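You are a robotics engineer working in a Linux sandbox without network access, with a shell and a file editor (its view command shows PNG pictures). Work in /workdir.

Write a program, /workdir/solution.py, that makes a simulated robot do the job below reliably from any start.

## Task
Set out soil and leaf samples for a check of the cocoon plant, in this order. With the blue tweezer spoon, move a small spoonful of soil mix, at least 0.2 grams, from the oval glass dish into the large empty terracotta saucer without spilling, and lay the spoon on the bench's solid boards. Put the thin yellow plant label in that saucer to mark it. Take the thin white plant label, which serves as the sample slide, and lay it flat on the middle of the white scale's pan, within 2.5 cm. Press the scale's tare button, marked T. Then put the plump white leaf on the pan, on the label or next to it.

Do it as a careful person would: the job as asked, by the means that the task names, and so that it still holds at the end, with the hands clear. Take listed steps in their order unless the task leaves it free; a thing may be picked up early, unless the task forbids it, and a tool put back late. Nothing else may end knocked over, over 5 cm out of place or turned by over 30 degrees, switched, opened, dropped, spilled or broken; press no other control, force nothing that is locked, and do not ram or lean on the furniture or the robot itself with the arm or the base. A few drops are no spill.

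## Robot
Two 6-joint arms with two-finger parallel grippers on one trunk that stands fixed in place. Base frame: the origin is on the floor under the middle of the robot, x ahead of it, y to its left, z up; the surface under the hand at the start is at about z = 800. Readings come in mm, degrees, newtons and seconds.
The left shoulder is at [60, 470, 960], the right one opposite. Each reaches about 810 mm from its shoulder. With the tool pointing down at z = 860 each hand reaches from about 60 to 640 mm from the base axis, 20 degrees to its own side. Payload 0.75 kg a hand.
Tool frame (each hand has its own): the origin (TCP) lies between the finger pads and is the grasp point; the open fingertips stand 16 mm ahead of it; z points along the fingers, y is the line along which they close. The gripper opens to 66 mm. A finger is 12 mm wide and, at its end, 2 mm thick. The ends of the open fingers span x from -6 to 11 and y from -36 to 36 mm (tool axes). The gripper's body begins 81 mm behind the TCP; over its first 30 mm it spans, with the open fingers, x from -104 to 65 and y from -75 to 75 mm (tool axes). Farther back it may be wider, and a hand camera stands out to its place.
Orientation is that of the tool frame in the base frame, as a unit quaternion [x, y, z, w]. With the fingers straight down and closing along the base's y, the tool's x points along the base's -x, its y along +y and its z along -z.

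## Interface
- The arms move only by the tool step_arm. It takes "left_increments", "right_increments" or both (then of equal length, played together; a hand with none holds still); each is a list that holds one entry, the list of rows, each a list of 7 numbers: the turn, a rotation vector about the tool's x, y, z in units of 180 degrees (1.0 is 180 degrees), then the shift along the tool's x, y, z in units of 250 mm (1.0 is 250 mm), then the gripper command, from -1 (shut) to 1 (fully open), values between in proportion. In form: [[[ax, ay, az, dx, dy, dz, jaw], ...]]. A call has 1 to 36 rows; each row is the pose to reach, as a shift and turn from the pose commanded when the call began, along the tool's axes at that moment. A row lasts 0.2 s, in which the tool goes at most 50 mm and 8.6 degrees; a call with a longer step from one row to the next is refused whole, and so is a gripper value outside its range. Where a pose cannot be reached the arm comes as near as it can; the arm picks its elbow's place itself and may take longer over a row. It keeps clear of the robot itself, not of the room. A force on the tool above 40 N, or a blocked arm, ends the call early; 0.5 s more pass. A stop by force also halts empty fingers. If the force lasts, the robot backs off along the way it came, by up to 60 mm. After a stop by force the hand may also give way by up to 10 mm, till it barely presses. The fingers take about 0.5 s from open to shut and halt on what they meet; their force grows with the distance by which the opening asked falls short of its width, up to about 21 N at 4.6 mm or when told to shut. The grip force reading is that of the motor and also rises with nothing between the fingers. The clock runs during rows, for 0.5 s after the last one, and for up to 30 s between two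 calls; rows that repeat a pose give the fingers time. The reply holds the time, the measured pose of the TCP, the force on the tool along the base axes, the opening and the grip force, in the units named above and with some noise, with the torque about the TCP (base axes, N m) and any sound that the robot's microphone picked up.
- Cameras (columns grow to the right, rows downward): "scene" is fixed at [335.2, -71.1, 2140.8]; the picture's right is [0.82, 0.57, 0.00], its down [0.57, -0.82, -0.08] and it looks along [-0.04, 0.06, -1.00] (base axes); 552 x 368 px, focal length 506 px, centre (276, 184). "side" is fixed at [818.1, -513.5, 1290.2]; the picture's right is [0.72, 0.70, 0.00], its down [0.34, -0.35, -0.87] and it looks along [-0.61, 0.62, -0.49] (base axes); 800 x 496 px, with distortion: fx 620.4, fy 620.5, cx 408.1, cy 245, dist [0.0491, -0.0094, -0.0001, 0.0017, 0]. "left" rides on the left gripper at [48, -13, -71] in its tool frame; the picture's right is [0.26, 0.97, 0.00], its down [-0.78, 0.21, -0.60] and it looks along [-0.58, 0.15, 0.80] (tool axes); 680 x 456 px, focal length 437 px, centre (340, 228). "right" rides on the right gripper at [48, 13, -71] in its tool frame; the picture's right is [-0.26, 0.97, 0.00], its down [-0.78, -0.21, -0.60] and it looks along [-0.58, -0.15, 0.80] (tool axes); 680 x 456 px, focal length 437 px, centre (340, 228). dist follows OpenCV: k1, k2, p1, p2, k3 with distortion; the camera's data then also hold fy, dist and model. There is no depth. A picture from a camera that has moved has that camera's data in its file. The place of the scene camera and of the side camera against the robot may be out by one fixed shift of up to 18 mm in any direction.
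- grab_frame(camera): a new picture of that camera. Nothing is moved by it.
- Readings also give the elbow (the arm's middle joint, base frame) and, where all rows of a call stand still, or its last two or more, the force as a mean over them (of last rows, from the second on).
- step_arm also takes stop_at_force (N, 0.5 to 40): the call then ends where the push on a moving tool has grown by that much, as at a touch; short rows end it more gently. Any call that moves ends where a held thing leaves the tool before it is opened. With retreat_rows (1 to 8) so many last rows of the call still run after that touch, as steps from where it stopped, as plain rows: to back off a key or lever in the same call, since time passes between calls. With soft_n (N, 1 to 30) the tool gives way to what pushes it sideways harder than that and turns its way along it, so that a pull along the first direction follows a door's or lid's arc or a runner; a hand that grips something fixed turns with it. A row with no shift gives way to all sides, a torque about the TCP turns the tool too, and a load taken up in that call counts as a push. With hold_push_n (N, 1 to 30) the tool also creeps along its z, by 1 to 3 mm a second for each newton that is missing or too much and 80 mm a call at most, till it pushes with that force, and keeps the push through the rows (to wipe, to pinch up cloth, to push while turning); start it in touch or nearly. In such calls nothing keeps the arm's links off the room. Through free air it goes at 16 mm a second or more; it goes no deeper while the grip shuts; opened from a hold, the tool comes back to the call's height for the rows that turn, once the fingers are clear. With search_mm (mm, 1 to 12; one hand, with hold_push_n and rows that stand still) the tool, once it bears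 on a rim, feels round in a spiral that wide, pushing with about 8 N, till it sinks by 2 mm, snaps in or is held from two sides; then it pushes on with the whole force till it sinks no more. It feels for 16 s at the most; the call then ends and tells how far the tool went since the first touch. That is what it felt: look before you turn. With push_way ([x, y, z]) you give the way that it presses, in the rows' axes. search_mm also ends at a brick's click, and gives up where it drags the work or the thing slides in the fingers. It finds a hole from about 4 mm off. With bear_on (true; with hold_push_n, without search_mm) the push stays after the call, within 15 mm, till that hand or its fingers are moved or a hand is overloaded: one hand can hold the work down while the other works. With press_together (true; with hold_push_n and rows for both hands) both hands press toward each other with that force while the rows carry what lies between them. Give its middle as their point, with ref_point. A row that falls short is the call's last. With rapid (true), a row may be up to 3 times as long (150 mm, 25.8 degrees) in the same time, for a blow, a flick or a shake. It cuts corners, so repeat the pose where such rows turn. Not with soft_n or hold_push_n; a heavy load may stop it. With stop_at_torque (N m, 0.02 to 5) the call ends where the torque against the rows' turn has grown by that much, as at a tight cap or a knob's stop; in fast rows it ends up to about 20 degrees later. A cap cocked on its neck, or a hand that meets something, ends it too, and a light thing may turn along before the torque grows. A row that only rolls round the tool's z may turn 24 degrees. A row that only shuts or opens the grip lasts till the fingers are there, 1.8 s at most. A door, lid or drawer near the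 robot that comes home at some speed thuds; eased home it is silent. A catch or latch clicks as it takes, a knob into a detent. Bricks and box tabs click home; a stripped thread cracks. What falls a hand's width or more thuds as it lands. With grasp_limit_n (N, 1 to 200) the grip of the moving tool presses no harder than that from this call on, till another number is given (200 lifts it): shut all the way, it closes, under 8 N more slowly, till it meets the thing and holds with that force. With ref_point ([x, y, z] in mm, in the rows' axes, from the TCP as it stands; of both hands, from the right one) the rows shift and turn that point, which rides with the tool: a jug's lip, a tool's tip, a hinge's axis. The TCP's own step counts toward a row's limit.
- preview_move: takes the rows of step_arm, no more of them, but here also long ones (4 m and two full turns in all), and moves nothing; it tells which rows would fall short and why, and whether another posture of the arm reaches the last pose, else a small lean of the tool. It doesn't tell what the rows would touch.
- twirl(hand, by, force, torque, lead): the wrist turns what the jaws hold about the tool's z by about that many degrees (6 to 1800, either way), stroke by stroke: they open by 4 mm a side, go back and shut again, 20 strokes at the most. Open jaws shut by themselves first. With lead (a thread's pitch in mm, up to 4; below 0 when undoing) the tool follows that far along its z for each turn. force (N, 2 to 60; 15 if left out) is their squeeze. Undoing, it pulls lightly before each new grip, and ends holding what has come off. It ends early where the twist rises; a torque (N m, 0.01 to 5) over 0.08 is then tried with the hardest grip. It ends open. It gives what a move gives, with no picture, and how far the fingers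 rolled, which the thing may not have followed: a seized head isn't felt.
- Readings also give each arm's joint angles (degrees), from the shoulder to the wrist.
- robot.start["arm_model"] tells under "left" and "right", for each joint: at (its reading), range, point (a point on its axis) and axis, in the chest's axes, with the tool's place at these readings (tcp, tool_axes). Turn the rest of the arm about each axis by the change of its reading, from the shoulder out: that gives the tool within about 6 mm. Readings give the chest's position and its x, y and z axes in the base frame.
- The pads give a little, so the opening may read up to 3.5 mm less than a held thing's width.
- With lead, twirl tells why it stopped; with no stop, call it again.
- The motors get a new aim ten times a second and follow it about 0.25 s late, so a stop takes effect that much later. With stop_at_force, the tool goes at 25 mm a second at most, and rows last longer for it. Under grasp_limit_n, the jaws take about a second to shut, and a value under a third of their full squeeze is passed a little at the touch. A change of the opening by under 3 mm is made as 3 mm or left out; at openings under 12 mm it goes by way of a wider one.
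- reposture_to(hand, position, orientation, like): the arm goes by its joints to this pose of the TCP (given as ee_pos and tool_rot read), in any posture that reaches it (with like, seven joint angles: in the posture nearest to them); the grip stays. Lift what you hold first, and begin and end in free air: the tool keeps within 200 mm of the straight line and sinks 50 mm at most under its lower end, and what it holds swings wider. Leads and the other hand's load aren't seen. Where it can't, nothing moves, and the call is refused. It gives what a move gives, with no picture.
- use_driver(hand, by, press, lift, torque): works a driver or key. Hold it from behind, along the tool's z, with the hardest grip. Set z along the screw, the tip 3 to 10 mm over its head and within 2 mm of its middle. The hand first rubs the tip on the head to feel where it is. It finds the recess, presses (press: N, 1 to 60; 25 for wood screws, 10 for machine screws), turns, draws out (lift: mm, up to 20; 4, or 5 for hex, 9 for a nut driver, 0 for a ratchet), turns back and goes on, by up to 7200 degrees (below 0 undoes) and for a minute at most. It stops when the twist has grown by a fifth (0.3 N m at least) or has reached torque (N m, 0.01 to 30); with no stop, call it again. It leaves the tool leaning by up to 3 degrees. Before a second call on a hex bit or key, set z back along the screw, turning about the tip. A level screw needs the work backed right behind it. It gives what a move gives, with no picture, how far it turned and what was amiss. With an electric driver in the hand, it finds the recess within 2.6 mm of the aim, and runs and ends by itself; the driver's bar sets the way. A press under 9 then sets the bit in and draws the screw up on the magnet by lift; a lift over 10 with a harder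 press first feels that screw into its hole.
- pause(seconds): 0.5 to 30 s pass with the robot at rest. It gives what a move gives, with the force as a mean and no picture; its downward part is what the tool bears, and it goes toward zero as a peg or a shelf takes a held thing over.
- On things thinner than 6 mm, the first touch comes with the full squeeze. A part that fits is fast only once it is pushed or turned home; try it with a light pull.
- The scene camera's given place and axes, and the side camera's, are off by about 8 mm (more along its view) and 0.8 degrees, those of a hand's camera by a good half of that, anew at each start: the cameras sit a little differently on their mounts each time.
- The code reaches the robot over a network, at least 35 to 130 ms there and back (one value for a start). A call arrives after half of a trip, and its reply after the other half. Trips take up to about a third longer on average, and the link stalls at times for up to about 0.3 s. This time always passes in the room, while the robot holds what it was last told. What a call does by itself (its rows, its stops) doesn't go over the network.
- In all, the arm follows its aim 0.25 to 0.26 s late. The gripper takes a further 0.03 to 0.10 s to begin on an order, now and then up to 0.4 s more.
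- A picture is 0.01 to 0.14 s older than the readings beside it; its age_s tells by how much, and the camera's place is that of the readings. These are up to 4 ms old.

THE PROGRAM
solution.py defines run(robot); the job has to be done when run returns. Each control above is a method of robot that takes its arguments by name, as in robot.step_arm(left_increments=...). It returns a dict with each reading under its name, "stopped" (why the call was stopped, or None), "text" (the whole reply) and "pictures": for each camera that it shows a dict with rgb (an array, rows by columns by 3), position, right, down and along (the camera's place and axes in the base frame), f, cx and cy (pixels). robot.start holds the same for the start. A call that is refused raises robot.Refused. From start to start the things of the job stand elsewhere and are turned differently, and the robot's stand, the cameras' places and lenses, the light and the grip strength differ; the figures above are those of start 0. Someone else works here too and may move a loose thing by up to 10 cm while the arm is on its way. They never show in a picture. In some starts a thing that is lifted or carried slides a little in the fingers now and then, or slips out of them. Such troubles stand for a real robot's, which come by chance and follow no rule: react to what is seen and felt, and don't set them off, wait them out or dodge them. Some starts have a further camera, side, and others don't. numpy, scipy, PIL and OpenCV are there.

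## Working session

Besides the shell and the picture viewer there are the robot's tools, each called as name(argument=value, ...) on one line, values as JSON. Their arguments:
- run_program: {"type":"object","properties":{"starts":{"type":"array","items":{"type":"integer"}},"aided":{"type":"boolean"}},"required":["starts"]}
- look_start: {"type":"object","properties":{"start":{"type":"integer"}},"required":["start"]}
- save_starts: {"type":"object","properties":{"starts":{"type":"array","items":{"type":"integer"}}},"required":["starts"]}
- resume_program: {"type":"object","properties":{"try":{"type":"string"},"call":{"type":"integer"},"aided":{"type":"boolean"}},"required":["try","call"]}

Start 0 reads:
time: 0.0
left_ee_pos: [342.2, 241.5, 1074.7]
left_tool_rot: [0.0, 1.0, 0.004, -0.003]
left_wrist_force: [-1.4, -0.2, -0.2]
left_torque: [0.04, 0.0, 0.01]
left_finger_gap: 66.0
left_finger_force: 0.1
left_joint angles: [39.0, 1.1, 0.0, 85.9, 0.0, 93.5, 39.0]
left_elbow: [111.0, 429.0, 1258.9]
right_ee_pos: [339.3, -101.1, 1026.7]
right_tool_rot: [0.0, 1.0, -0.005, -0.003]
right_wrist_force: [-0.5, 0.4, 0.4]
right_torque: [-0.05, 0.05, 0.0]
right_finger_gap: 66.0
right_finger_force: 0.1
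right_joint angles: [52.9, 21.5, 0.0, 66.7, 0.0, 92.5, 52.8]
right_elbow: [160.2, -337.9, 1217.0]
chest position: [-0.0, 0.0, 960.3]
chest axes: [[1.0, -0.0002, 0.0], [0.0002, 1.0, 0.0], [0.0, 0.0, 1.0]]
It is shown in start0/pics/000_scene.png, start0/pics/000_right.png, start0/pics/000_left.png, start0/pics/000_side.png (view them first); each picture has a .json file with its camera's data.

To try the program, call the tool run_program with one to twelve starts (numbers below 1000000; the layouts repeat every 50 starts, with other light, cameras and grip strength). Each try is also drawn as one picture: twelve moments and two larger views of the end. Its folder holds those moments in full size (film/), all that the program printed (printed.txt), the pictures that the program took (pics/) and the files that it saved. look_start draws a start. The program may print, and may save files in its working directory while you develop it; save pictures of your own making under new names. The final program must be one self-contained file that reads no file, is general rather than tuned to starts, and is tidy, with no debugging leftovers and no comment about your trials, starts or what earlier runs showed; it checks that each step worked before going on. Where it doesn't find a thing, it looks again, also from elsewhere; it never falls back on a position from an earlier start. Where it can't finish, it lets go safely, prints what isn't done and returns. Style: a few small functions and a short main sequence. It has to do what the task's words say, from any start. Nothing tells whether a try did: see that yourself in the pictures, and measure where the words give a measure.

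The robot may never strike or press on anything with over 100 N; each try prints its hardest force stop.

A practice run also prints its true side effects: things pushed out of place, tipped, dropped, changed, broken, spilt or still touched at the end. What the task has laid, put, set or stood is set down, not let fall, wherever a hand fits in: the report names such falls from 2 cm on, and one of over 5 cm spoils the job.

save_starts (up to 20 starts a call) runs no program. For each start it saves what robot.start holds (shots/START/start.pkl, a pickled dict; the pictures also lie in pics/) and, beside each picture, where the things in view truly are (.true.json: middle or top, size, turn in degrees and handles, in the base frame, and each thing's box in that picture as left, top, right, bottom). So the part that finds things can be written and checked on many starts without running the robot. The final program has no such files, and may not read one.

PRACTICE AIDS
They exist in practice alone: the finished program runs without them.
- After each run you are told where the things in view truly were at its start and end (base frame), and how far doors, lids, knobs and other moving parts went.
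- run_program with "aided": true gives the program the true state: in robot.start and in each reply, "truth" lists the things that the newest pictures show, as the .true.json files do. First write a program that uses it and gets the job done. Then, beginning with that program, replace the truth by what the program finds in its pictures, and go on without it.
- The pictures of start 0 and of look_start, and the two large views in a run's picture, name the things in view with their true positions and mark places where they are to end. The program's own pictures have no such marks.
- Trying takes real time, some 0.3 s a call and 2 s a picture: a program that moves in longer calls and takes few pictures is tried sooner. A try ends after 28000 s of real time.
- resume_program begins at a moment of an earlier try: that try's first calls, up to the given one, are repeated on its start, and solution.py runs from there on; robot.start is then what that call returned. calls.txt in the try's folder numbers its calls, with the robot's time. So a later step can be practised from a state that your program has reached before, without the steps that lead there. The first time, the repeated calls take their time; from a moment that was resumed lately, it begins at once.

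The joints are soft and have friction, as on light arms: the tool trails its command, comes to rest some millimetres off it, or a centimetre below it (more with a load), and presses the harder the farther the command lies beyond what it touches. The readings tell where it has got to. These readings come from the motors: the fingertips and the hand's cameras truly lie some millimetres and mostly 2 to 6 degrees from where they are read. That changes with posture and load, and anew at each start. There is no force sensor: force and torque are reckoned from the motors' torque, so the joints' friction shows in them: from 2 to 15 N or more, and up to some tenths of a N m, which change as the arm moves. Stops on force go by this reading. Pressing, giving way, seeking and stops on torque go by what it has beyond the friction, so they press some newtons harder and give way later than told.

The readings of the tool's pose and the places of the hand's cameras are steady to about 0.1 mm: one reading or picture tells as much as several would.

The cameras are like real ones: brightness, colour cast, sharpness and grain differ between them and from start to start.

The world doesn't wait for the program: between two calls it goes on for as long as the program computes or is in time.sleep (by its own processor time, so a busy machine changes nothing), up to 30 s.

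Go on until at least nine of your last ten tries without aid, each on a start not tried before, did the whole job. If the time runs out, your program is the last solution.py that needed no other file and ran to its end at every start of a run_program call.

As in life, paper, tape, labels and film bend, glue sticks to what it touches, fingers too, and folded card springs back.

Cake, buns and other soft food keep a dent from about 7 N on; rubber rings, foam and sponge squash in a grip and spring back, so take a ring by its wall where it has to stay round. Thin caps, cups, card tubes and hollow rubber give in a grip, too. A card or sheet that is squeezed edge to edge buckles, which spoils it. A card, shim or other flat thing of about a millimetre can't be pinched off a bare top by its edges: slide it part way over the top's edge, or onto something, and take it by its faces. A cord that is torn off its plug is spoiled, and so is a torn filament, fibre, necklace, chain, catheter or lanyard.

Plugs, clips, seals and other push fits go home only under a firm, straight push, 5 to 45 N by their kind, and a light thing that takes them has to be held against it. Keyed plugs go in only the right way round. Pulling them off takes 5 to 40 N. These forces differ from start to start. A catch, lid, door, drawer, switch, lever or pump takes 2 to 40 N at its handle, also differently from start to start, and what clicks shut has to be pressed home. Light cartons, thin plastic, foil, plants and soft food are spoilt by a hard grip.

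```bash
cd /workdir; ls -laR . | head -50; cat start0/pics/*.json; nproc; free -g; python3 -c "import cv2, numpy, scipy; print(cv2.__version__, numpy.__version__, scipy.__version__)"; pip list 2>/dev/null
```

```text
.:
total 16
drwxr-xr-x  4 agent agent 4096 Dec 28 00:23 .
drwxr-xr-x 22 root  root  4096 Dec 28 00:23 ..
drwxr-xr-x  2 agent agent 4096 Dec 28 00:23 pics
drwxr-xr-x  3 agent agent 4096 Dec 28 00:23 start0

./pics:
total 8
drwxr-xr-x 2 agent agent 4096 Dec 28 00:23 .
drwxr-xr-x 4 agent agent 4096 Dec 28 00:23 ..

./start0:
total 12
drwxr-xr-x 3 agent agent 4096 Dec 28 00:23 .
drwxr-xr-x 4 agent agent 4096 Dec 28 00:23 ..
drwxr-xr-x 2 agent agent 4096 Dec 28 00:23 pics

./start0/pics:
total 1828
drwxr-xr-x 2 agent agent   4096 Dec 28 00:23 .
drwxr-xr-x 3 agent agent   4096 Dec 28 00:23 ..
-rw-r--r-- 1 agent agent    196 Jan  1  1970 000_left.json
-rw-r--r-- 1 agent agent 443223 Jan  1  1970 000_left.png
-rw-r--r-- 1 agent agent    198 Jan  1  1970 000_right.json
-rw-r--r-- 1 agent agent 467603 Jan  1  1970 000_right.png
-rw-r--r-- 1 agent agent    195 Jan  1  1970 000_scene.json
-rw-r--r-- 1 agent agent 301182 Jan  1  1970 000_scene.png
-rw-r--r-- 1 agent agent    275 Jan  1  1970 000_side.json
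-rw-r--r-- 1 agent agent 626148 Jan  1  1970 000_side.png
{"position": [295.4, 227.7, 1145.8], "right": [-0.2556, 0.9668, 0.0071], "down": [0.7785, 0.2015, 0.5945], "along": [0.5733, 0.1573, -0.8041], "f": 436.6, "cx": 340.0, "cy": 228.0, "age_s": 0.048}{"position": [291.8, -87.8, 1097.6], "right": [0.2557, 0.9667, -0.0114], "down": [0.7783, -0.1988, 0.5955], "along": [0.5734, -0.1611, -0.8032], "f": 436.6, "cx": 340.0, "cy": 228.0, "age_s": 0.053}{"position": [335.2, -71.1, 2140.8], "right": [0.8207, 0.5714, 0.0], "down": [0.5697, -0.8183, -0.0766], "along": [-0.0437, 0.0628, -0.9971], "f": 505.5, "cx": 276.0, "cy": 184.0, "age_s": 0.086}{"position": [818.1, -513.5, 1290.2], "right": [0.7175, 0.6966, 0.0], "down": [0.3429, -0.3532, -0.8704], "along": [-0.6063, 0.6245, -0.4923], "f": 620.4, "cx": 408.1, "cy": 245.0, "fy": 620.5, "dist": [0.0491, -0.0094, -0.0001, 0.0017, 0], "model": "radial", "age_s": 0.098}2
               total        used        free      shared  buff/cache   available
Mem:               3           0           3           0           0           3
Swap:              0           0           0
4.12.0 2.3.5 1.16.1
```

View /workdir/start0/pics/000_scene.png

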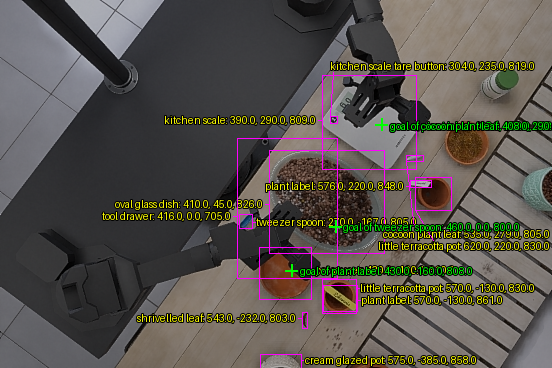

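View /workdir/start0/pics/000_side.png

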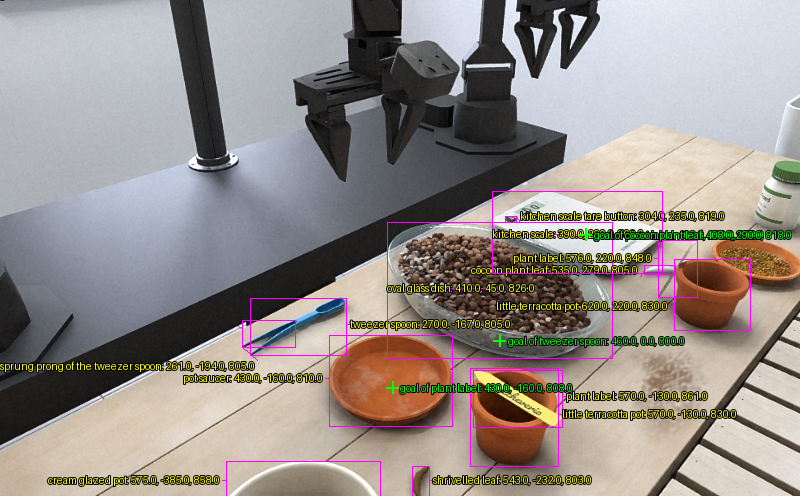

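View /workdir/start0/pics/000_left.png

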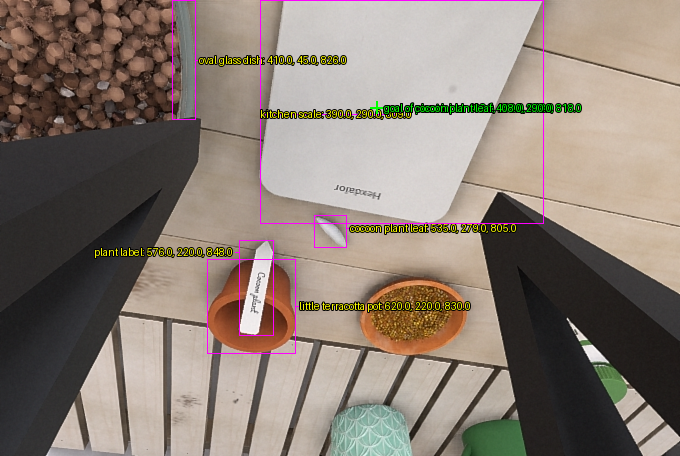

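View /workdir/start0/pics/000_right.png

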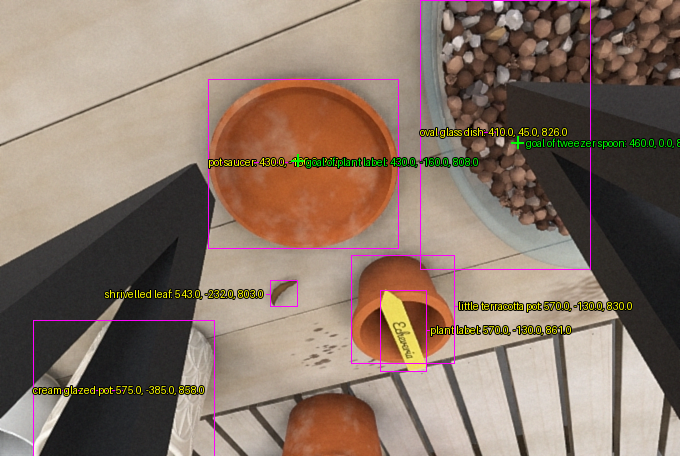

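save_starts(starts=[0,1,2,3,4,5,6,7,8,9,10,11,12,13,14,15,16,17,18,19])

```text
shots/0: start.pkl, pics/000_scene.true.json, pics/000_right.true.json, pics/000_left.true.json, pics/000_side.true.json
shots/1: start.pkl, pics/000_scene.true.json, pics/000_right.true.json, pics/000_left.true.json, pics/000_side.true.json
shots/2: start.pkl, pics/000_scene.true.json, pics/000_right.true.json, pics/000_left.true.json, pics/000_side.true.json
shots/3: start.pkl, pics/000_scene.true.json, pics/000_right.true.json, pics/000_left.true.json, pics/000_side.true.json
shots/4: start.pkl, pics/000_scene.true.json, pics/000_right.true.json, pics/000_left.true.json, pics/000_side.true.json
shots/5: start.pkl, pics/000_scene.true.json, pics/000_right.true.json, pics/000_left.true.json, pics/000_side.true.json
shots/6: start.pkl, pics/000_scene.true.json, pics/000_right.true.json, pics/000_left.true.json, pics/000_side.true.json
shots/7: start.pkl, pics/000_scene.true.json, pics/000_right.true.json, pics/000_left.true.json, pics/000_side.true.json
shots/8: start.pkl, pics/000_scene.true.json, pics/000_right.true.json, pics/000_left.true.json, pics/000_side.true.json
shots/9: start.pkl, pics/000_scene.true.json, pics/000_right.true.json, pics/000_left.true.json, pics/000_side.true.json
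shots/10: start.pkl, pics/000_scene.true.json, pics/000_right.true.json, pics/000_left.true.json, pics/000_side.true.json
shots/11: start.pkl, pics/000_scene.true.json, pics/000_right.true.json, pics/000_left.true.json, pics/000_side.true.json
shots/12: start.pkl, pics/000_scene.true.json, pics/000_right.true.json, pics/000_left.true.json, pics/000_side.true.json
shots/13: start.pkl, pics/000_scene.true.json, pics/000_right.true.json, pics/000_left.true.json, pics/000_side.true.json
shots/14: start.pkl, pics/000_scene.true.json, pics/000_right.true.json, pics/000_left.true.json, pics/000_side.true.json
shots/15: start.pkl, pics/000_scene.true.json, pics/000_right.true.json, pics/000_left.true.json, pics/000_side.true.json
shots/16: start.pkl, pics/000_scene.true.json, pics/000_right.true.json, pics/000_left.true.json, pics/000_side.true.json
shots/17: start.pkl, pics/000_scene.true.json, pics/000_right.true.json, pics/000_left.true.json, pics/000_side.true.json
shots/18: start.pkl, pics/000_scene.true.json, pics/000_right.true.json, pics/000_left.true.json, pics/000_side.true.json
shots/19: start.pkl, pics/000_scene.true.json, pics/000_right.true.json, pics/000_left.true.json, pics/000_side.true.json
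```

save_starts(starts=[20,21,22,23,24,25,26,27,28,29,30,31,32,33,34,35,36,37,38,39])

```text
shots/20: start.pkl, pics/000_scene.true.json, pics/000_right.true.json, pics/000_left.true.json, pics/000_side.true.json
shots/21: start.pkl, pics/000_scene.true.json, pics/000_right.true.json, pics/000_left.true.json, pics/000_side.true.json
shots/22: start.pkl, pics/000_scene.true.json, pics/000_right.true.json, pics/000_left.true.json, pics/000_side.true.json
shots/23: start.pkl, pics/000_scene.true.json, pics/000_right.true.json, pics/000_left.true.json, pics/000_side.true.json
shots/24: start.pkl, pics/000_scene.true.json, pics/000_right.true.json, pics/000_left.true.json, pics/000_side.true.json
shots/25: start.pkl, pics/000_scene.true.json, pics/000_right.true.json, pics/000_left.true.json, pics/000_side.true.json
shots/26: start.pkl, pics/000_scene.true.json, pics/000_right.true.json, pics/000_left.true.json, pics/000_side.true.json
shots/27: start.pkl, pics/000_scene.true.json, pics/000_right.true.json, pics/000_left.true.json, pics/000_side.true.json
shots/28: start.pkl, pics/000_scene.true.json, pics/000_right.true.json, pics/000_left.true.json, pics/000_side.true.json
shots/29: start.pkl, pics/000_scene.true.json, pics/000_right.true.json, pics/000_left.true.json, pics/000_side.true.json
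shots/30: start.pkl, pics/000_scene.true.json, pics/000_right.true.json, pics/000_left.true.json, pics/000_side.true.json
shots/31: start.pkl, pics/000_scene.true.json, pics/000_right.true.json, pics/000_left.true.json, pics/000_side.true.json
shots/32: start.pkl, pics/000_scene.true.json, pics/000_right.true.json, pics/000_left.true.json, pics/000_side.true.json
shots/33: start.pkl, pics/000_scene.true.json, pics/000_right.true.json, pics/000_left.true.json, pics/000_side.true.json
shots/34: start.pkl, pics/000_scene.true.json, pics/000_right.true.json, pics/000_left.true.json, pics/000_side.true.json
shots/35: start.pkl, pics/000_scene.true.json, pics/000_right.true.json, pics/000_left.true.json, pics/000_side.true.json
shots/36: start.pkl, pics/000_scene.true.json, pics/000_right.true.json, pics/000_left.true.json, pics/000_side.true.json
shots/37: start.pkl, pics/000_scene.true.json, pics/000_right.true.json, pics/000_left.true.json, pics/000_side.true.json
shots/38: start.pkl, pics/000_scene.true.json, pics/000_right.true.json, pics/000_left.true.json, pics/000_side.true.json
shots/39: start.pkl, pics/000_scene.true.json, pics/000_right.true.json, pics/000_left.true.json, pics/000_side.true.json
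```

```bash
cd /workdir; ls -R shots/0 shots/1; cat shots/0/pics/000_scene.true.json; echo; python3 -c "
import pickle
d=pickle.load(open('shots/0/start.pkl','rb'))
for k,v in d.items():
    if k=='pictures':
        for c,p in v.items(): print(c,{a:(b.shape if a=='rgb' else b) for a,b in p.items()})
    else: print(k,v)
"
```

```text
shots/0:
pics
start.pkl

shots/0/pics:
000_left.json
000_left.png
000_left.true.json
000_right.json
000_right.png
000_right.true.json
000_scene.json
000_scene.png
000_scene.true.json
000_side.json
000_side.png
000_side.true.json

shots/1:
pics
start.pkl

shots/1/pics:
000_left.json
000_left.png
000_left.true.json
000_right.json
000_right.png
000_right.true.json
000_scene.json
000_scene.png
000_scene.true.json
000_side.json
000_side.png
000_side.true.json
{"time_s": 0.0, "things": [{"name": "tweezer spoon", "centre": [270.0, -167.0, 805.0], "size": [145.0, 19.0, 11.0], "yaw": 85.0, "tilt": 0, "foot_top_z": [800.0, 811.0], "box": [239, 214, 252, 228]}, {"name": "oval glass dish", "centre": [410.0, 45.0, 826.0], "size": [319.0, 224.0, 52.0], "yaw": 0.0, "tilt": 0, "foot_top_z": [800.0, 852.0], "box": [269, 150, 384, 253]}, {"name": "pot saucer", "centre": [430.0, -160.0, 810.0], "size": [136.0, 133.0, 20.0], "yaw": -90.0, "tilt": 0, "foot_top_z": [800.0, 820.0], "box": [259, 247, 311, 299]}, {"name": "potting bench", "top": [460.0, 0.0, 800.0], "size": [1680.0, 450.0], "yaw": -90.0}, {"name": "plant label", "centre": [570.0, -130.0, 861.0], "size": [100.0, 16.0, 1.0], "yaw": 0.0, "tilt": 0, "foot_top_z": [860.0, 862.0], "box": [323, 285, 357, 311]}, {"name": "plant label", "centre": [576.0, 220.0, 848.0], "size": [100.0, 16.0, 1.0], "yaw": 0.0, "tilt": 76, "foot_top_z": [800.0, 897.0], "box": [410, 180, 431, 187]}, {"name": "kitchen scale pan",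 "top": [408.0, 290.0, 818.0], "size": [146.0, 140.0], "yaw": -90.0}, {"name": "kitchen scale tare button", "centre": [304.0, 235.0, 819.0], "handles": [[304.0, 235.0, 821.0]], "moves": "slides", "axis": [0.0, 0.0, -1.0], "now": -0.0, "shut_open": [0.0, 2.0], "box": [330, 116, 337, 123]}, {"name": "cocoon plant leaf", "centre": [535.0, 279.0, 805.0], "size": [47.0, 10.0, 12.0], "yaw": -129.0, "tilt": 30, "foot_top_z": [797.0, 813.0], "box": [406, 155, 423, 161]}, {"name": "sprung prong of the tweezer spoon", "centre": [261.0, -194.0, 805.0], "moves": "turns", "axis": [0.0, 0.0, 1.0], "pivot": [266.0, -169.0, 807.0], "now": -0.0, "shut_open": [0.0, 15.0]}, {"name": "kitchen scale", "centre": [390.0, 290.0, 809.0], "size": [170.0, 220.0, 18.0], "yaw": -90.0, "tilt": 0, "foot_top_z": [800.0, 818.0], "box": [322, 75, 416, 169]}, {"name": "little terracotta pot", "centre": [570.0, -130.0, 830.0], "size": [83.0, 81.0, 61.0], "yaw": -90.0, "tilt": 0, "foot_top_z": [800.0, 861.0], "box": [322, 279, 356, 313]}, {"name": "shrivelled leaf", "centre": [543.0, -232.0, 803.0], "size": [41.0, 14.0, 8.0], "yaw": -55.0, "tilt": 17, "foot_top_z": [797.0, 810.0], "box": [302, 312, 307, 328]}, {"name": "tool drawer", "centre": [416.0, 0.0, 705.0], "handles": [[206.0, 0.0, 715.0]], "moves": "slides", "axis": [-1.0, 0.0, 0.0], "now": 0.0, "shut_open": [0.0, 320.0], "box": [237, 138, 337, 278]}, {"name": "little terracotta pot", "centre": [620.0, 220.0, 830.0], "size": [83.0, 81.0, 61.0], "yaw": -90.0, "tilt": 0, "foot_top_z": [800.0, 861.0], "box": [415, 177, 451, 210]}, {"name": "cream glazed pot", "centre": [575.0, -385.0, 858.0], "size": [121.0, 119.0, 117.0], "yaw": -90.0, "tilt": 0, "foot_top_z": [800.0, 917.0], "box": [260, 354, 301, 368]}]}
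stopped None
text time: 0.0
left_ee_pos: [342.2, 241.5, 1074.7]
left_tool_rot: [0.0, 1.0, 0.004, -0.003]
left_wrist_force: [-1.4, -0.2, -0.2]
left_torque: [0.04, 0.0, 0.01]
left_finger_gap: 66.0
left_finger_force: 0.1
left_joint angles: [39.0, 1.1, 0.0, 85.9, 0.0, 93.5, 39.0]
left_elbow: [111.0, 429.0, 1258.9]
right_ee_pos: [339.3, -101.1, 1026.7]
right_tool_rot: [0.0, 1.0, -0.005, -0.003]
right_wrist_force: [-0.5, 0.4, 0.4]
right_torque: [-0.05, 0.05, 0.0]
right_finger_gap: 66.0
right_finger_force: 0.1
right_joint angles: [52.9, 21.5, 0.0, 66.7, 0.0, 92.5, 52.8]
right_elbow: [160.2, -337.9, 1217.0]
chest position: [-0.0, 0.0, 960.3]
chest axes: [[1.0, -0.0002, 0.0], [0.0002, 1.0, 0.0], [0.0, 0.0, 1.0]]
time 0.0
left_ee_pos [342.2, 241.5, 1074.7]
left_tool_rot [0.0, 1.0, 0.004, -0.003]
left_wrist_force [-1.4, -0.2, -0.2]
left_torque [0.04, 0.0, 0.01]
left_finger_gap 66.0
left_finger_force 0.1
left_joint angles [39.0, 1.1, 0.0, 85.9, 0.0, 93.5, 39.0]
left_elbow [111.0, 429.0, 1258.9]
right_ee_pos [339.3, -101.1, 1026.7]
right_tool_rot [0.0, 1.0, -0.005, -0.003]
right_wrist_force [-0.5, 0.4, 0.4]
right_torque [-0.05, 0.05, 0.0]
right_finger_gap 66.0
right_finger_force 0.1
right_joint angles [52.9, 21.5, 0.0, 66.7, 0.0, 92.5, 52.8]
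right_elbow [160.2, -337.9, 1217.0]
chest position [-0.0, 0.0, 960.3]
chest axes [[1.0, -0.0002, 0.0], [0.0002, 1.0, 0.0], [0.0, 0.0, 1.0]]
scene {'position': array([ 335.2,  -71.1, 2140.8]), 'right': array([0.8207, 0.5714, 0.    ]), 'down': array([ 0.5697, -0.8183, -0.0766]), 'along': array([-0.0437,  0.0628, -0.9971]), 'f': 505.5, 'cx': 276.0, 'cy': 184.0, 'age_s': 0.086, 'rgb': (368, 552, 3)}
right {'position': array([ 291.8,  -87.8, 1097.6]), 'right': array([ 0.2557,  0.9667, -0.0114]), 'down': array([ 0.7783, -0.1988,  0.5955]), 'along': array([ 0.5734, -0.1611, -0.8032]), 'f': 436.6, 'cx': 340.0, 'cy': 228.0, 'age_s': 0.053, 'rgb': (456, 680, 3)}
left {'position': array([ 295.4,  227.7, 1145.8]), 'right': array([-0.2556,  0.9668,  0.0071]), 'down': array([0.7785, 0.2015, 0.5945]), 'along': array([ 0.5733,  0.1573, -0.8041]), 'f': 436.6, 'cx': 340.0, 'cy': 228.0, 'age_s': 0.048, 'rgb': (456, 680, 3)}
side {'position': array([ 818.1, -513.5, 1290.2]), 'right': array([0.7175, 0.6966, 0.    ]), 'down': array([ 0.3429, -0.3532, -0.8704]), 'along': array([-0.6063,  0.6245, -0.4923]), 'f': 620.4, 'cx': 408.1, 'cy': 245.0, 'fy': 620.5, 'dist': array([ 0.0491, -0.0094, -0.0001,  0.0017,  0.    ]), 'model': 'radial', 'age_s': 0.098, 'rgb': (496, 800, 3)}
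arm_model {'left': {'at': [39.01, 1.11, 0.0, 85.89, -0.04, 93.55, 38.95], 'range': [[-175.0, 175.0], [-104.0, 70.0], [0.0, 0.0], [2.0, 178.0], [-175.0, 175.0], [-105.0, 126.0], [-175.0, 175.0]], 'point': [[60.0, 470.0, -48.0], [60.0, 470.0, 0.0], [60.0, 470.0, 0.0], [110.8, 428.9, 298.8], [265.9, 303.1, 309.3], [343.5, 240.3, 314.5], [342.8, 241.0, 209.8]], 'axis': [[0.0, 0.0, -1.0], [0.6295, 0.777, 0.0], [0.0, 0.0, 0.0], [0.6295, 0.777, 0.0], [-0.7759, 0.6286, -0.0523], [0.6295, 0.777, 0.0006], [0.007, -0.0065, 1.0]], 'slides': [False, False, False, False, False, False, False], 'tcp': [342.2, 241.6, 114.8], 'tool_axes': [[-1.0, 0.0002, 0.0062], [0.0002, 1.0, 0.0065], [-0.0062, 0.0065, -1.0]]}, 'right': {'at': [52.91, 21.49, 0.0, 66.73, -0.03, 92.5, 52.84], 'range': [[-175.0, 175.0], [-104.0, 70.0], [0.0, 0.0], [2.0, 178.0], [-175.0, 175.0], [-105.0, 126.0], [-175.0, 175.0]], 'point': [[60.0, -470.0, -48.1], [60.0, -470.0, 0.0], [60.0, -470.0, 0.0], [159.7, -338.1, 257.3], [280.2, -178.7, 263.6], [340.5, -99.0, 266.7], [339.8, -100.0, 161.9]], 'axis': [[0.0, 0.0, 1.0], [-0.7977, 0.6031, 0.0], [0.0, 0.0, 0.0], [-0.7977, 0.6031, 0.0], [0.6028, 0.7973, 0.0311], [-0.7977, 0.6031, -0.0006], [-0.007, -0.0103, -0.9999]], 'slides': [False, False, False, False, False, False, False], 'tcp': [339.2, -101.0, 67.0], 'tool_axes': [[-1.0, -0.0004, 0.0063], [-0.0004, 0.9999, -0.0103], [-0.0062, -0.0103, -0.9999]]}}
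```

save_starts(starts=[40,41,42,43,44,45,46,47,48,49])

```text
shots/40: start.pkl, pics/000_scene.true.json, pics/000_right.true.json, pics/000_left.true.json, pics/000_side.true.json
shots/41: start.pkl, pics/000_scene.true.json, pics/000_right.true.json, pics/000_left.true.json, pics/000_side.true.json
shots/42: start.pkl, pics/000_scene.true.json, pics/000_right.true.json, pics/000_left.true.json, pics/000_side.true.json
shots/43: start.pkl, pics/000_scene.true.json, pics/000_right.true.json, pics/000_left.true.json, pics/000_side.true.json
shots/44: start.pkl, pics/000_scene.true.json, pics/000_right.true.json, pics/000_left.true.json, pics/000_side.true.json
shots/45: start.pkl, pics/000_scene.true.json, pics/000_right.true.json, pics/000_left.true.json, pics/000_side.true.json
shots/46: start.pkl, pics/000_scene.true.json, pics/000_right.true.json, pics/000_left.true.json, pics/000_side.true.json
shots/47: start.pkl, pics/000_scene.true.json, pics/000_right.true.json, pics/000_left.true.json, pics/000_side.true.json
shots/48: start.pkl, pics/000_scene.true.json, pics/000_right.true.json, pics/000_left.true.json, pics/000_side.true.json
shots/49: start.pkl, pics/000_scene.true.json, pics/000_right.true.json, pics/000_left.true.json, pics/000_side.true.json
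```

```bash
cd /workdir; mkdir -p tools view; cat > tools/montage.py <<'E'
import sys, cv2, numpy as np
def montage(imgs, cols, w=None):
    if w: imgs=[cv2.resize(i,(w,int(i.shape[0]*w/i.shape[1])),interpolation=cv2.INTER_AREA) for i in imgs]
    H=max(i.shape[0] for i in imgs); W=max(i.shape[1] for i in imgs)
    rows=(len(imgs)+cols-1)//cols
    out=np.zeros((rows*H,cols*W,3),np.uint8)
    for k,i in enumerate(imgs):
        out[k//cols*H:k//cols*H+i.shape[0],k%cols*W:k%cols*W+i.shape[1]]=i
    return out
if __name__=='__main__':
    out,cols,w=sys.argv[1],int(sys.argv[2]),int(sys.argv[3])
    imgs=[]
    for f in sys.argv[4:]:
        i=cv2.imread(f)
        if i is None: continue
        if w: i=cv2.resize(i,(w,int(i.shape[0]*w/i.shape[1])),interpolation=cv2.INTER_AREA)
        t=f.replace('/pics/','/')[-34:]
        cv2.putText(i,t,(4,14),0,0.45,(0,0,0),3);cv2.putText(i,t,(4,14),0,0.45,(0,255,255),1)
        imgs.append(i)
    cv2.imwrite(out,montage(imgs,cols))
E
python3 tools/montage.py view/m1.png 3 600 $(for i in 0 1 2 3 4 5 6 7 8 9 10 11; do echo shots/$i/pics/000_side.png; done)
python3 tools/montage.py view/m2.png 3 552 $(for i in 0 1 2 3 4 5 6 7 8 9 10 11; do echo shots/$i/pics/000_scene.png; done)
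python3 - <<'E'
import json,glob,pickle
for s in range(40):
    T={}
    for f in sorted(glob.glob(f'shots/{s}/pics/*.true.json')):
        for t in json.load(open(f))['things']:
            c=t.get('centre',t.get('top'))
            T[(t['name'],tuple(c))]=t
    o=[]
    for n in ['tweezer spoon','oval glass dish','pot saucer','plant label','kitchen scale','cocoon plant leaf','potting bench']:
        for (m,c),t in T.items():
            if m==n: o.append(f"{n.split()[-1]}({c[0]:.0f},{c[1]:.0f},{c[2]:.0f} y{t['yaw']:.0f}"+(f" t{t['tilt']}" if t.get('tilt') else '')+")")
    print(s,' '.join(o))
E
```

```text
0 spoon(270,-167,805 y85) dish(410,45,826 y0) saucer(430,-160,810 y-90) label(570,-130,861 y0) label(576,220,848 y0 t76) scale(390,290,809 y-90) leaf(535,279,805 y-129 t30) bench(460,0,800 y-90)
1 spoon(269,-293,805 y88) dish(410,-5,826 y0) saucer(418,-315,810 y-179) label(570,-180,861 y0) label(576,170,848 y0 t76) scale(390,240,809 y-90) leaf(540,227,805 y-112 t30) bench(460,-50,800 y-90)
2 spoon(284,-196,805 y107) dish(410,45,826 y0) saucer(431,-205,810 y-175) label(570,-130,861 y0) label(576,220,848 y0 t76) scale(390,290,809 y-90) leaf(544,244,805 y-35 t30) bench(460,0,800 y-90)
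3 spoon(270,-219,805 y47 t1) dish(378,11,826 y-176) saucer(426,-204,810 y95) label(570,-180,861 y0) label(576,170,848 y0 t76) scale(390,240,809 y-90) leaf(512,361,805 y-173 t30) bench(460,-50,800 y-90)
4 spoon(322,-226,805 y86) dish(410,45,826 y0) saucer(425,-203,810 y174) label(570,-130,861 y0) label(576,220,848 y0 t76) scale(390,290,809 y-90) leaf(532,268,805 y55 t30)
5 spoon(275,-238,805 y162) dish(410,-5,826 y0) saucer(430,-210,810 y-90) label(570,-180,861 y0) label(576,170,848 y0 t76) scale(390,240,809 y-90) leaf(608,242,805 y6 t30) bench(460,-50,800 y-90)
6 spoon(275,-257,805 y92) dish(410,-55,826 y0) saucer(430,-260,810 y-90) label(570,-230,861 y0) label(576,120,848 y0 t76) scale(390,190,809 y-90) leaf(539,221,805 y-129 t30) bench(460,-100,800 y-90)
7 spoon(295,-258,805 y126) dish(410,-5,826 y0) saucer(430,-210,810 y-90) label(570,-180,861 y0) label(576,170,848 y0 t76) scale(390,240,809 y-90) leaf(548,329,805 y-78 t30) bench(460,-50,800 y-90)
8 spoon(275,-222,805 y51) dish(393,-30,826 y-1) saucer(421,-283,810 y-91) label(570,-230,861 y0) label(576,120,848 y0 t76) scale(390,190,809 y-90) leaf(523,143,805 y83 t30) bench(460,-100,800 y-90)
9 spoon(314,-265,805 y67) dish(410,-5,826 y0) saucer(430,-210,810 y-90) label(570,-180,861 y0) label(576,170,848 y0 t76) scale(390,240,809 y-90) leaf(585,240,805 y4 t30) bench(460,-50,800 y-90)
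10 spoon(324,-265,805 y102) dish(410,-5,826 y0) saucer(432,-256,810 y-89) label(570,-180,861 y0) label(576,170,848 y0 t76) scale(390,240,809 y-90) leaf(523,369,805 y174 t30) bench(460,-50,800 y-90)
11 spoon(271,-236,805 y87) dish(410,-5,826 y0) saucer(400,-236,810 y-139) label(570,-180,861 y0) label(576,170,848 y0 t76) scale(390,240,809 y-90) leaf(527,360,805 y109 t30) bench(460,-50,800 y-90)
12 spoon(276,-168,805 y134) dish(410,45,826 y0) saucer(430,-160,810 y-90) label(570,-130,861 y0) label(576,220,848 y0 t76) scale(390,290,809 y-90) leaf(596,303,805 y-18 t30) bench(460,0,800 y-90)
13 spoon(286,-300,805 y143) dish(410,-5,826 y0) saucer(430,-210,810 y-90) label(570,-180,861 y0) label(576,170,848 y0 t76) scale(390,240,809 y-90) leaf(628,249,805 y35 t30) bench(460,-50,800 y-90)
14 spoon(281,-197,805 y123) dish(410,-5,826 y0) saucer(430,-210,810 y-90) label(570,-180,861 y0) label(576,170,848 y0 t76) scale(390,240,809 y-90) leaf(529,199,805 y65 t30) bench(460,-50,800 y-90)
15 spoon(289,-346,805 y139) dish(410,-55,826 y0) saucer(430,-260,810 y-90) label(570,-230,861 y0) label(576,120,848 y0 t76) scale(390,190,809 y-90) leaf(489,314,805 y-145 t30) bench(460,-100,800 y-90)
16 spoon(327,-356,805 y139) dish(460,-55,826 y0) saucer(480,-260,810 y-90) label(620,-230,861 y0) label(626,120,848 y0 t76) scale(440,190,809 y-90) leaf(718,198,805 y49 t30) bench(510,-100,800 y-90)
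17 spoon(335,-304,805 y88) dish(460,-5,826 y0) saucer(480,-210,810 y-90) label(620,-180,861 y0) label(626,170,848 y0 t76) scale(440,240,809 y-90) leaf(685,250,805 y6 t30) bench(510,-50,800 y-90)
18 spoon(319,-195,805 y132) dish(422,16,826 y5) saucer(480,-210,810 y-90) label(620,-180,861 y0) label(626,170,848 y0 t76) scale(440,240,809 y-90) leaf(553,367,805 y41 t30) bench(510,-50,800 y-90)
19 spoon(351,-258,805 y72) dish(419,6,826 y-3) saucer(481,-232,810 y-174) label(620,-180,861 y0) label(626,170,848 y0 t76) scale(440,240,809 y-90) leaf(563,370,805 y-93 t30) bench(510,-50,800 y-90)
20 spoon(310,-334,805 y101) dish(410,-5,826 y0) saucer(432,-266,810 y100) label(570,-180,861 y0) label(576,170,848 y0 t76) scale(390,240,809 y-90) leaf(531,309,805 y88 t30) bench(460,-50,800 y-90)
21 spoon(361,-220,805 y70) dish(495,0,826 y1) saucer(480,-210,810 y-90) label(620,-180,861 y0) label(626,170,848 y0 t76) scale(440,240,809 y-90) leaf(585,202,805 y165 t30) bench(510,-50,800 y-90)
22 spoon(280,-366,805 y61) dish(402,-52,826 y179) saucer(416,-320,810 y-171) label(570,-230,861 y0) label(576,120,848 y0 t76) scale(390,190,809 y-90) leaf(555,172,805 y88 t30) bench(460,-100,800 y-90)
23 spoon(320,-257,805 y117) dish(460,-55,826 y0) saucer(488,-298,810 y96) label(620,-230,861 y0) label(626,120,848 y0 t76) scale(440,190,809 y-90) leaf(592,292,805 y88 t30) bench(510,-100,800 y-90)
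24 spoon(317,-231,805 y54 t1) dish(460,-5,826 y0) saucer(482,-243,810 y86) label(620,-180,861 y0) label(626,170,848 y0 t76) scale(440,240,809 y-90) leaf(661,251,805 y-7 t30) bench(510,-50,800 y-90)
25 spoon(374,-222,805 y86) dish(499,52,826 y180) saucer(480,-160,810 y-90) label(620,-130,861 y0) label(626,220,848 y0 t76) scale(440,290,809 y-90) leaf(587,287,805 y133 t30) bench(510,0,800 y-90)
26 spoon(311,-220,805 y70) dish(410,-5,826 y0) saucer(437,-205,810 y178) label(570,-180,861 y0) label(576,170,848 y0 t76) scale(390,240,809 y-90) leaf(517,356,805 y89 t30) bench(460,-50,800 y-90)
27 spoon(287,-185,805 y138) dish(410,-5,826 y0) saucer(430,-210,810 y-90) label(570,-180,861 y0) label(576,170,848 y0 t76) scale(390,240,809 y-90) leaf(514,376,805 y-9 t30) bench(460,-50,800 y-90)
28 spoon(266,-286,805 y132) dish(410,-55,826 y0) saucer(433,-305,810 y-95) label(570,-230,861 y0) label(576,120,848 y0 t76) scale(390,190,809 y-90) leaf(537,322,805 y-106 t30) bench(460,-100,800 y-90)
29 spoon(293,-315,805 y130) dish(410,-55,826 y0) saucer(430,-260,810 y-90) label(570,-230,861 y0) label(576,120,848 y0 t76) scale(390,190,809 y-90) leaf(484,300,805 y-171 t30)
30 spoon(286,-155,805 y54) dish(410,45,826 y0) saucer(430,-160,810 y-90) label(570,-130,861 y0) label(576,220,848 y0 t76) scale(390,290,809 y-90) leaf(449,396,805 y165 t30) bench(460,0,800 y-90)
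31 spoon(311,-220,805 y70) dish(479,-10,826 y-1) saucer(444,-236,810 y-89) label(570,-180,861 y0) label(576,170,848 y0 t76) scale(390,240,809 y-90) leaf(527,227,805 y120 t30) bench(460,-50,800 y-90)
32 spoon(343,-173,805 y55) dish(460,45,826 y0) saucer(490,-192,810 y84) label(620,-130,861 y0) label(626,220,848 y0 t76) scale(440,290,809 y-90) leaf(581,415,805 y41 t30) bench(510,0,800 y-90)
33 spoon(294,-184,805 y103) dish(365,57,826 y6) saucer(430,-160,810 y-90) label(570,-130,861 y0) label(576,220,848 y0 t76) scale(390,290,809 y-90) leaf(626,297,805 y172 t30) bench(460,0,800 y-90)
34 spoon(328,-247,805 y88) dish(460,-5,826 y0) saucer(454,-233,810 y-26) label(620,-180,861 y0) label(626,170,848 y0 t76) scale(440,240,809 y-90) leaf(529,364,805 y-32 t30) bench(510,-50,800 y-90)
35 spoon(294,-300,805 y118) dish(410,-55,826 y0) saucer(430,-260,810 y-90) label(570,-230,861 y0) label(576,120,848 y0 t76) scale(390,190,809 y-90) leaf(501,320,805 y-180 t30) bench(460,-100,800 y-90)
36 spoon(283,-332,805 y78) dish(410,-5,826 y0) saucer(410,-248,810 y23) label(570,-180,861 y0) label(576,170,848 y0 t76) scale(390,240,809 y-90) leaf(548,359,805 y-86 t30) bench(460,-50,800 y-90)
37 spoon(343,-278,805 y134) dish(460,45,826 y0) saucer(480,-160,810 y-90) label(620,-130,861 y0) label(626,220,848 y0 t76) scale(440,290,809 y-90) leaf(699,296,805 y-29 t30) bench(510,0,800 y-90)
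38 spoon(335,-208,805 y88) dish(410,45,826 y0) saucer(430,-160,810 y-90) label(570,-130,861 y0) label(576,220,848 y0 t76) scale(390,290,809 y-90) leaf(544,245,805 y63 t30) bench(460,0,800 y-90)
39 spoon(248,-254,805 y99) dish(364,8,826 y177) saucer(430,-210,810 y-90) label(570,-180,861 y0) label(576,170,848 y0 t76) scale(390,240,809 y-90) leaf(581,242,805 y-147 t30) bench(460,-50,800 y-90)
```

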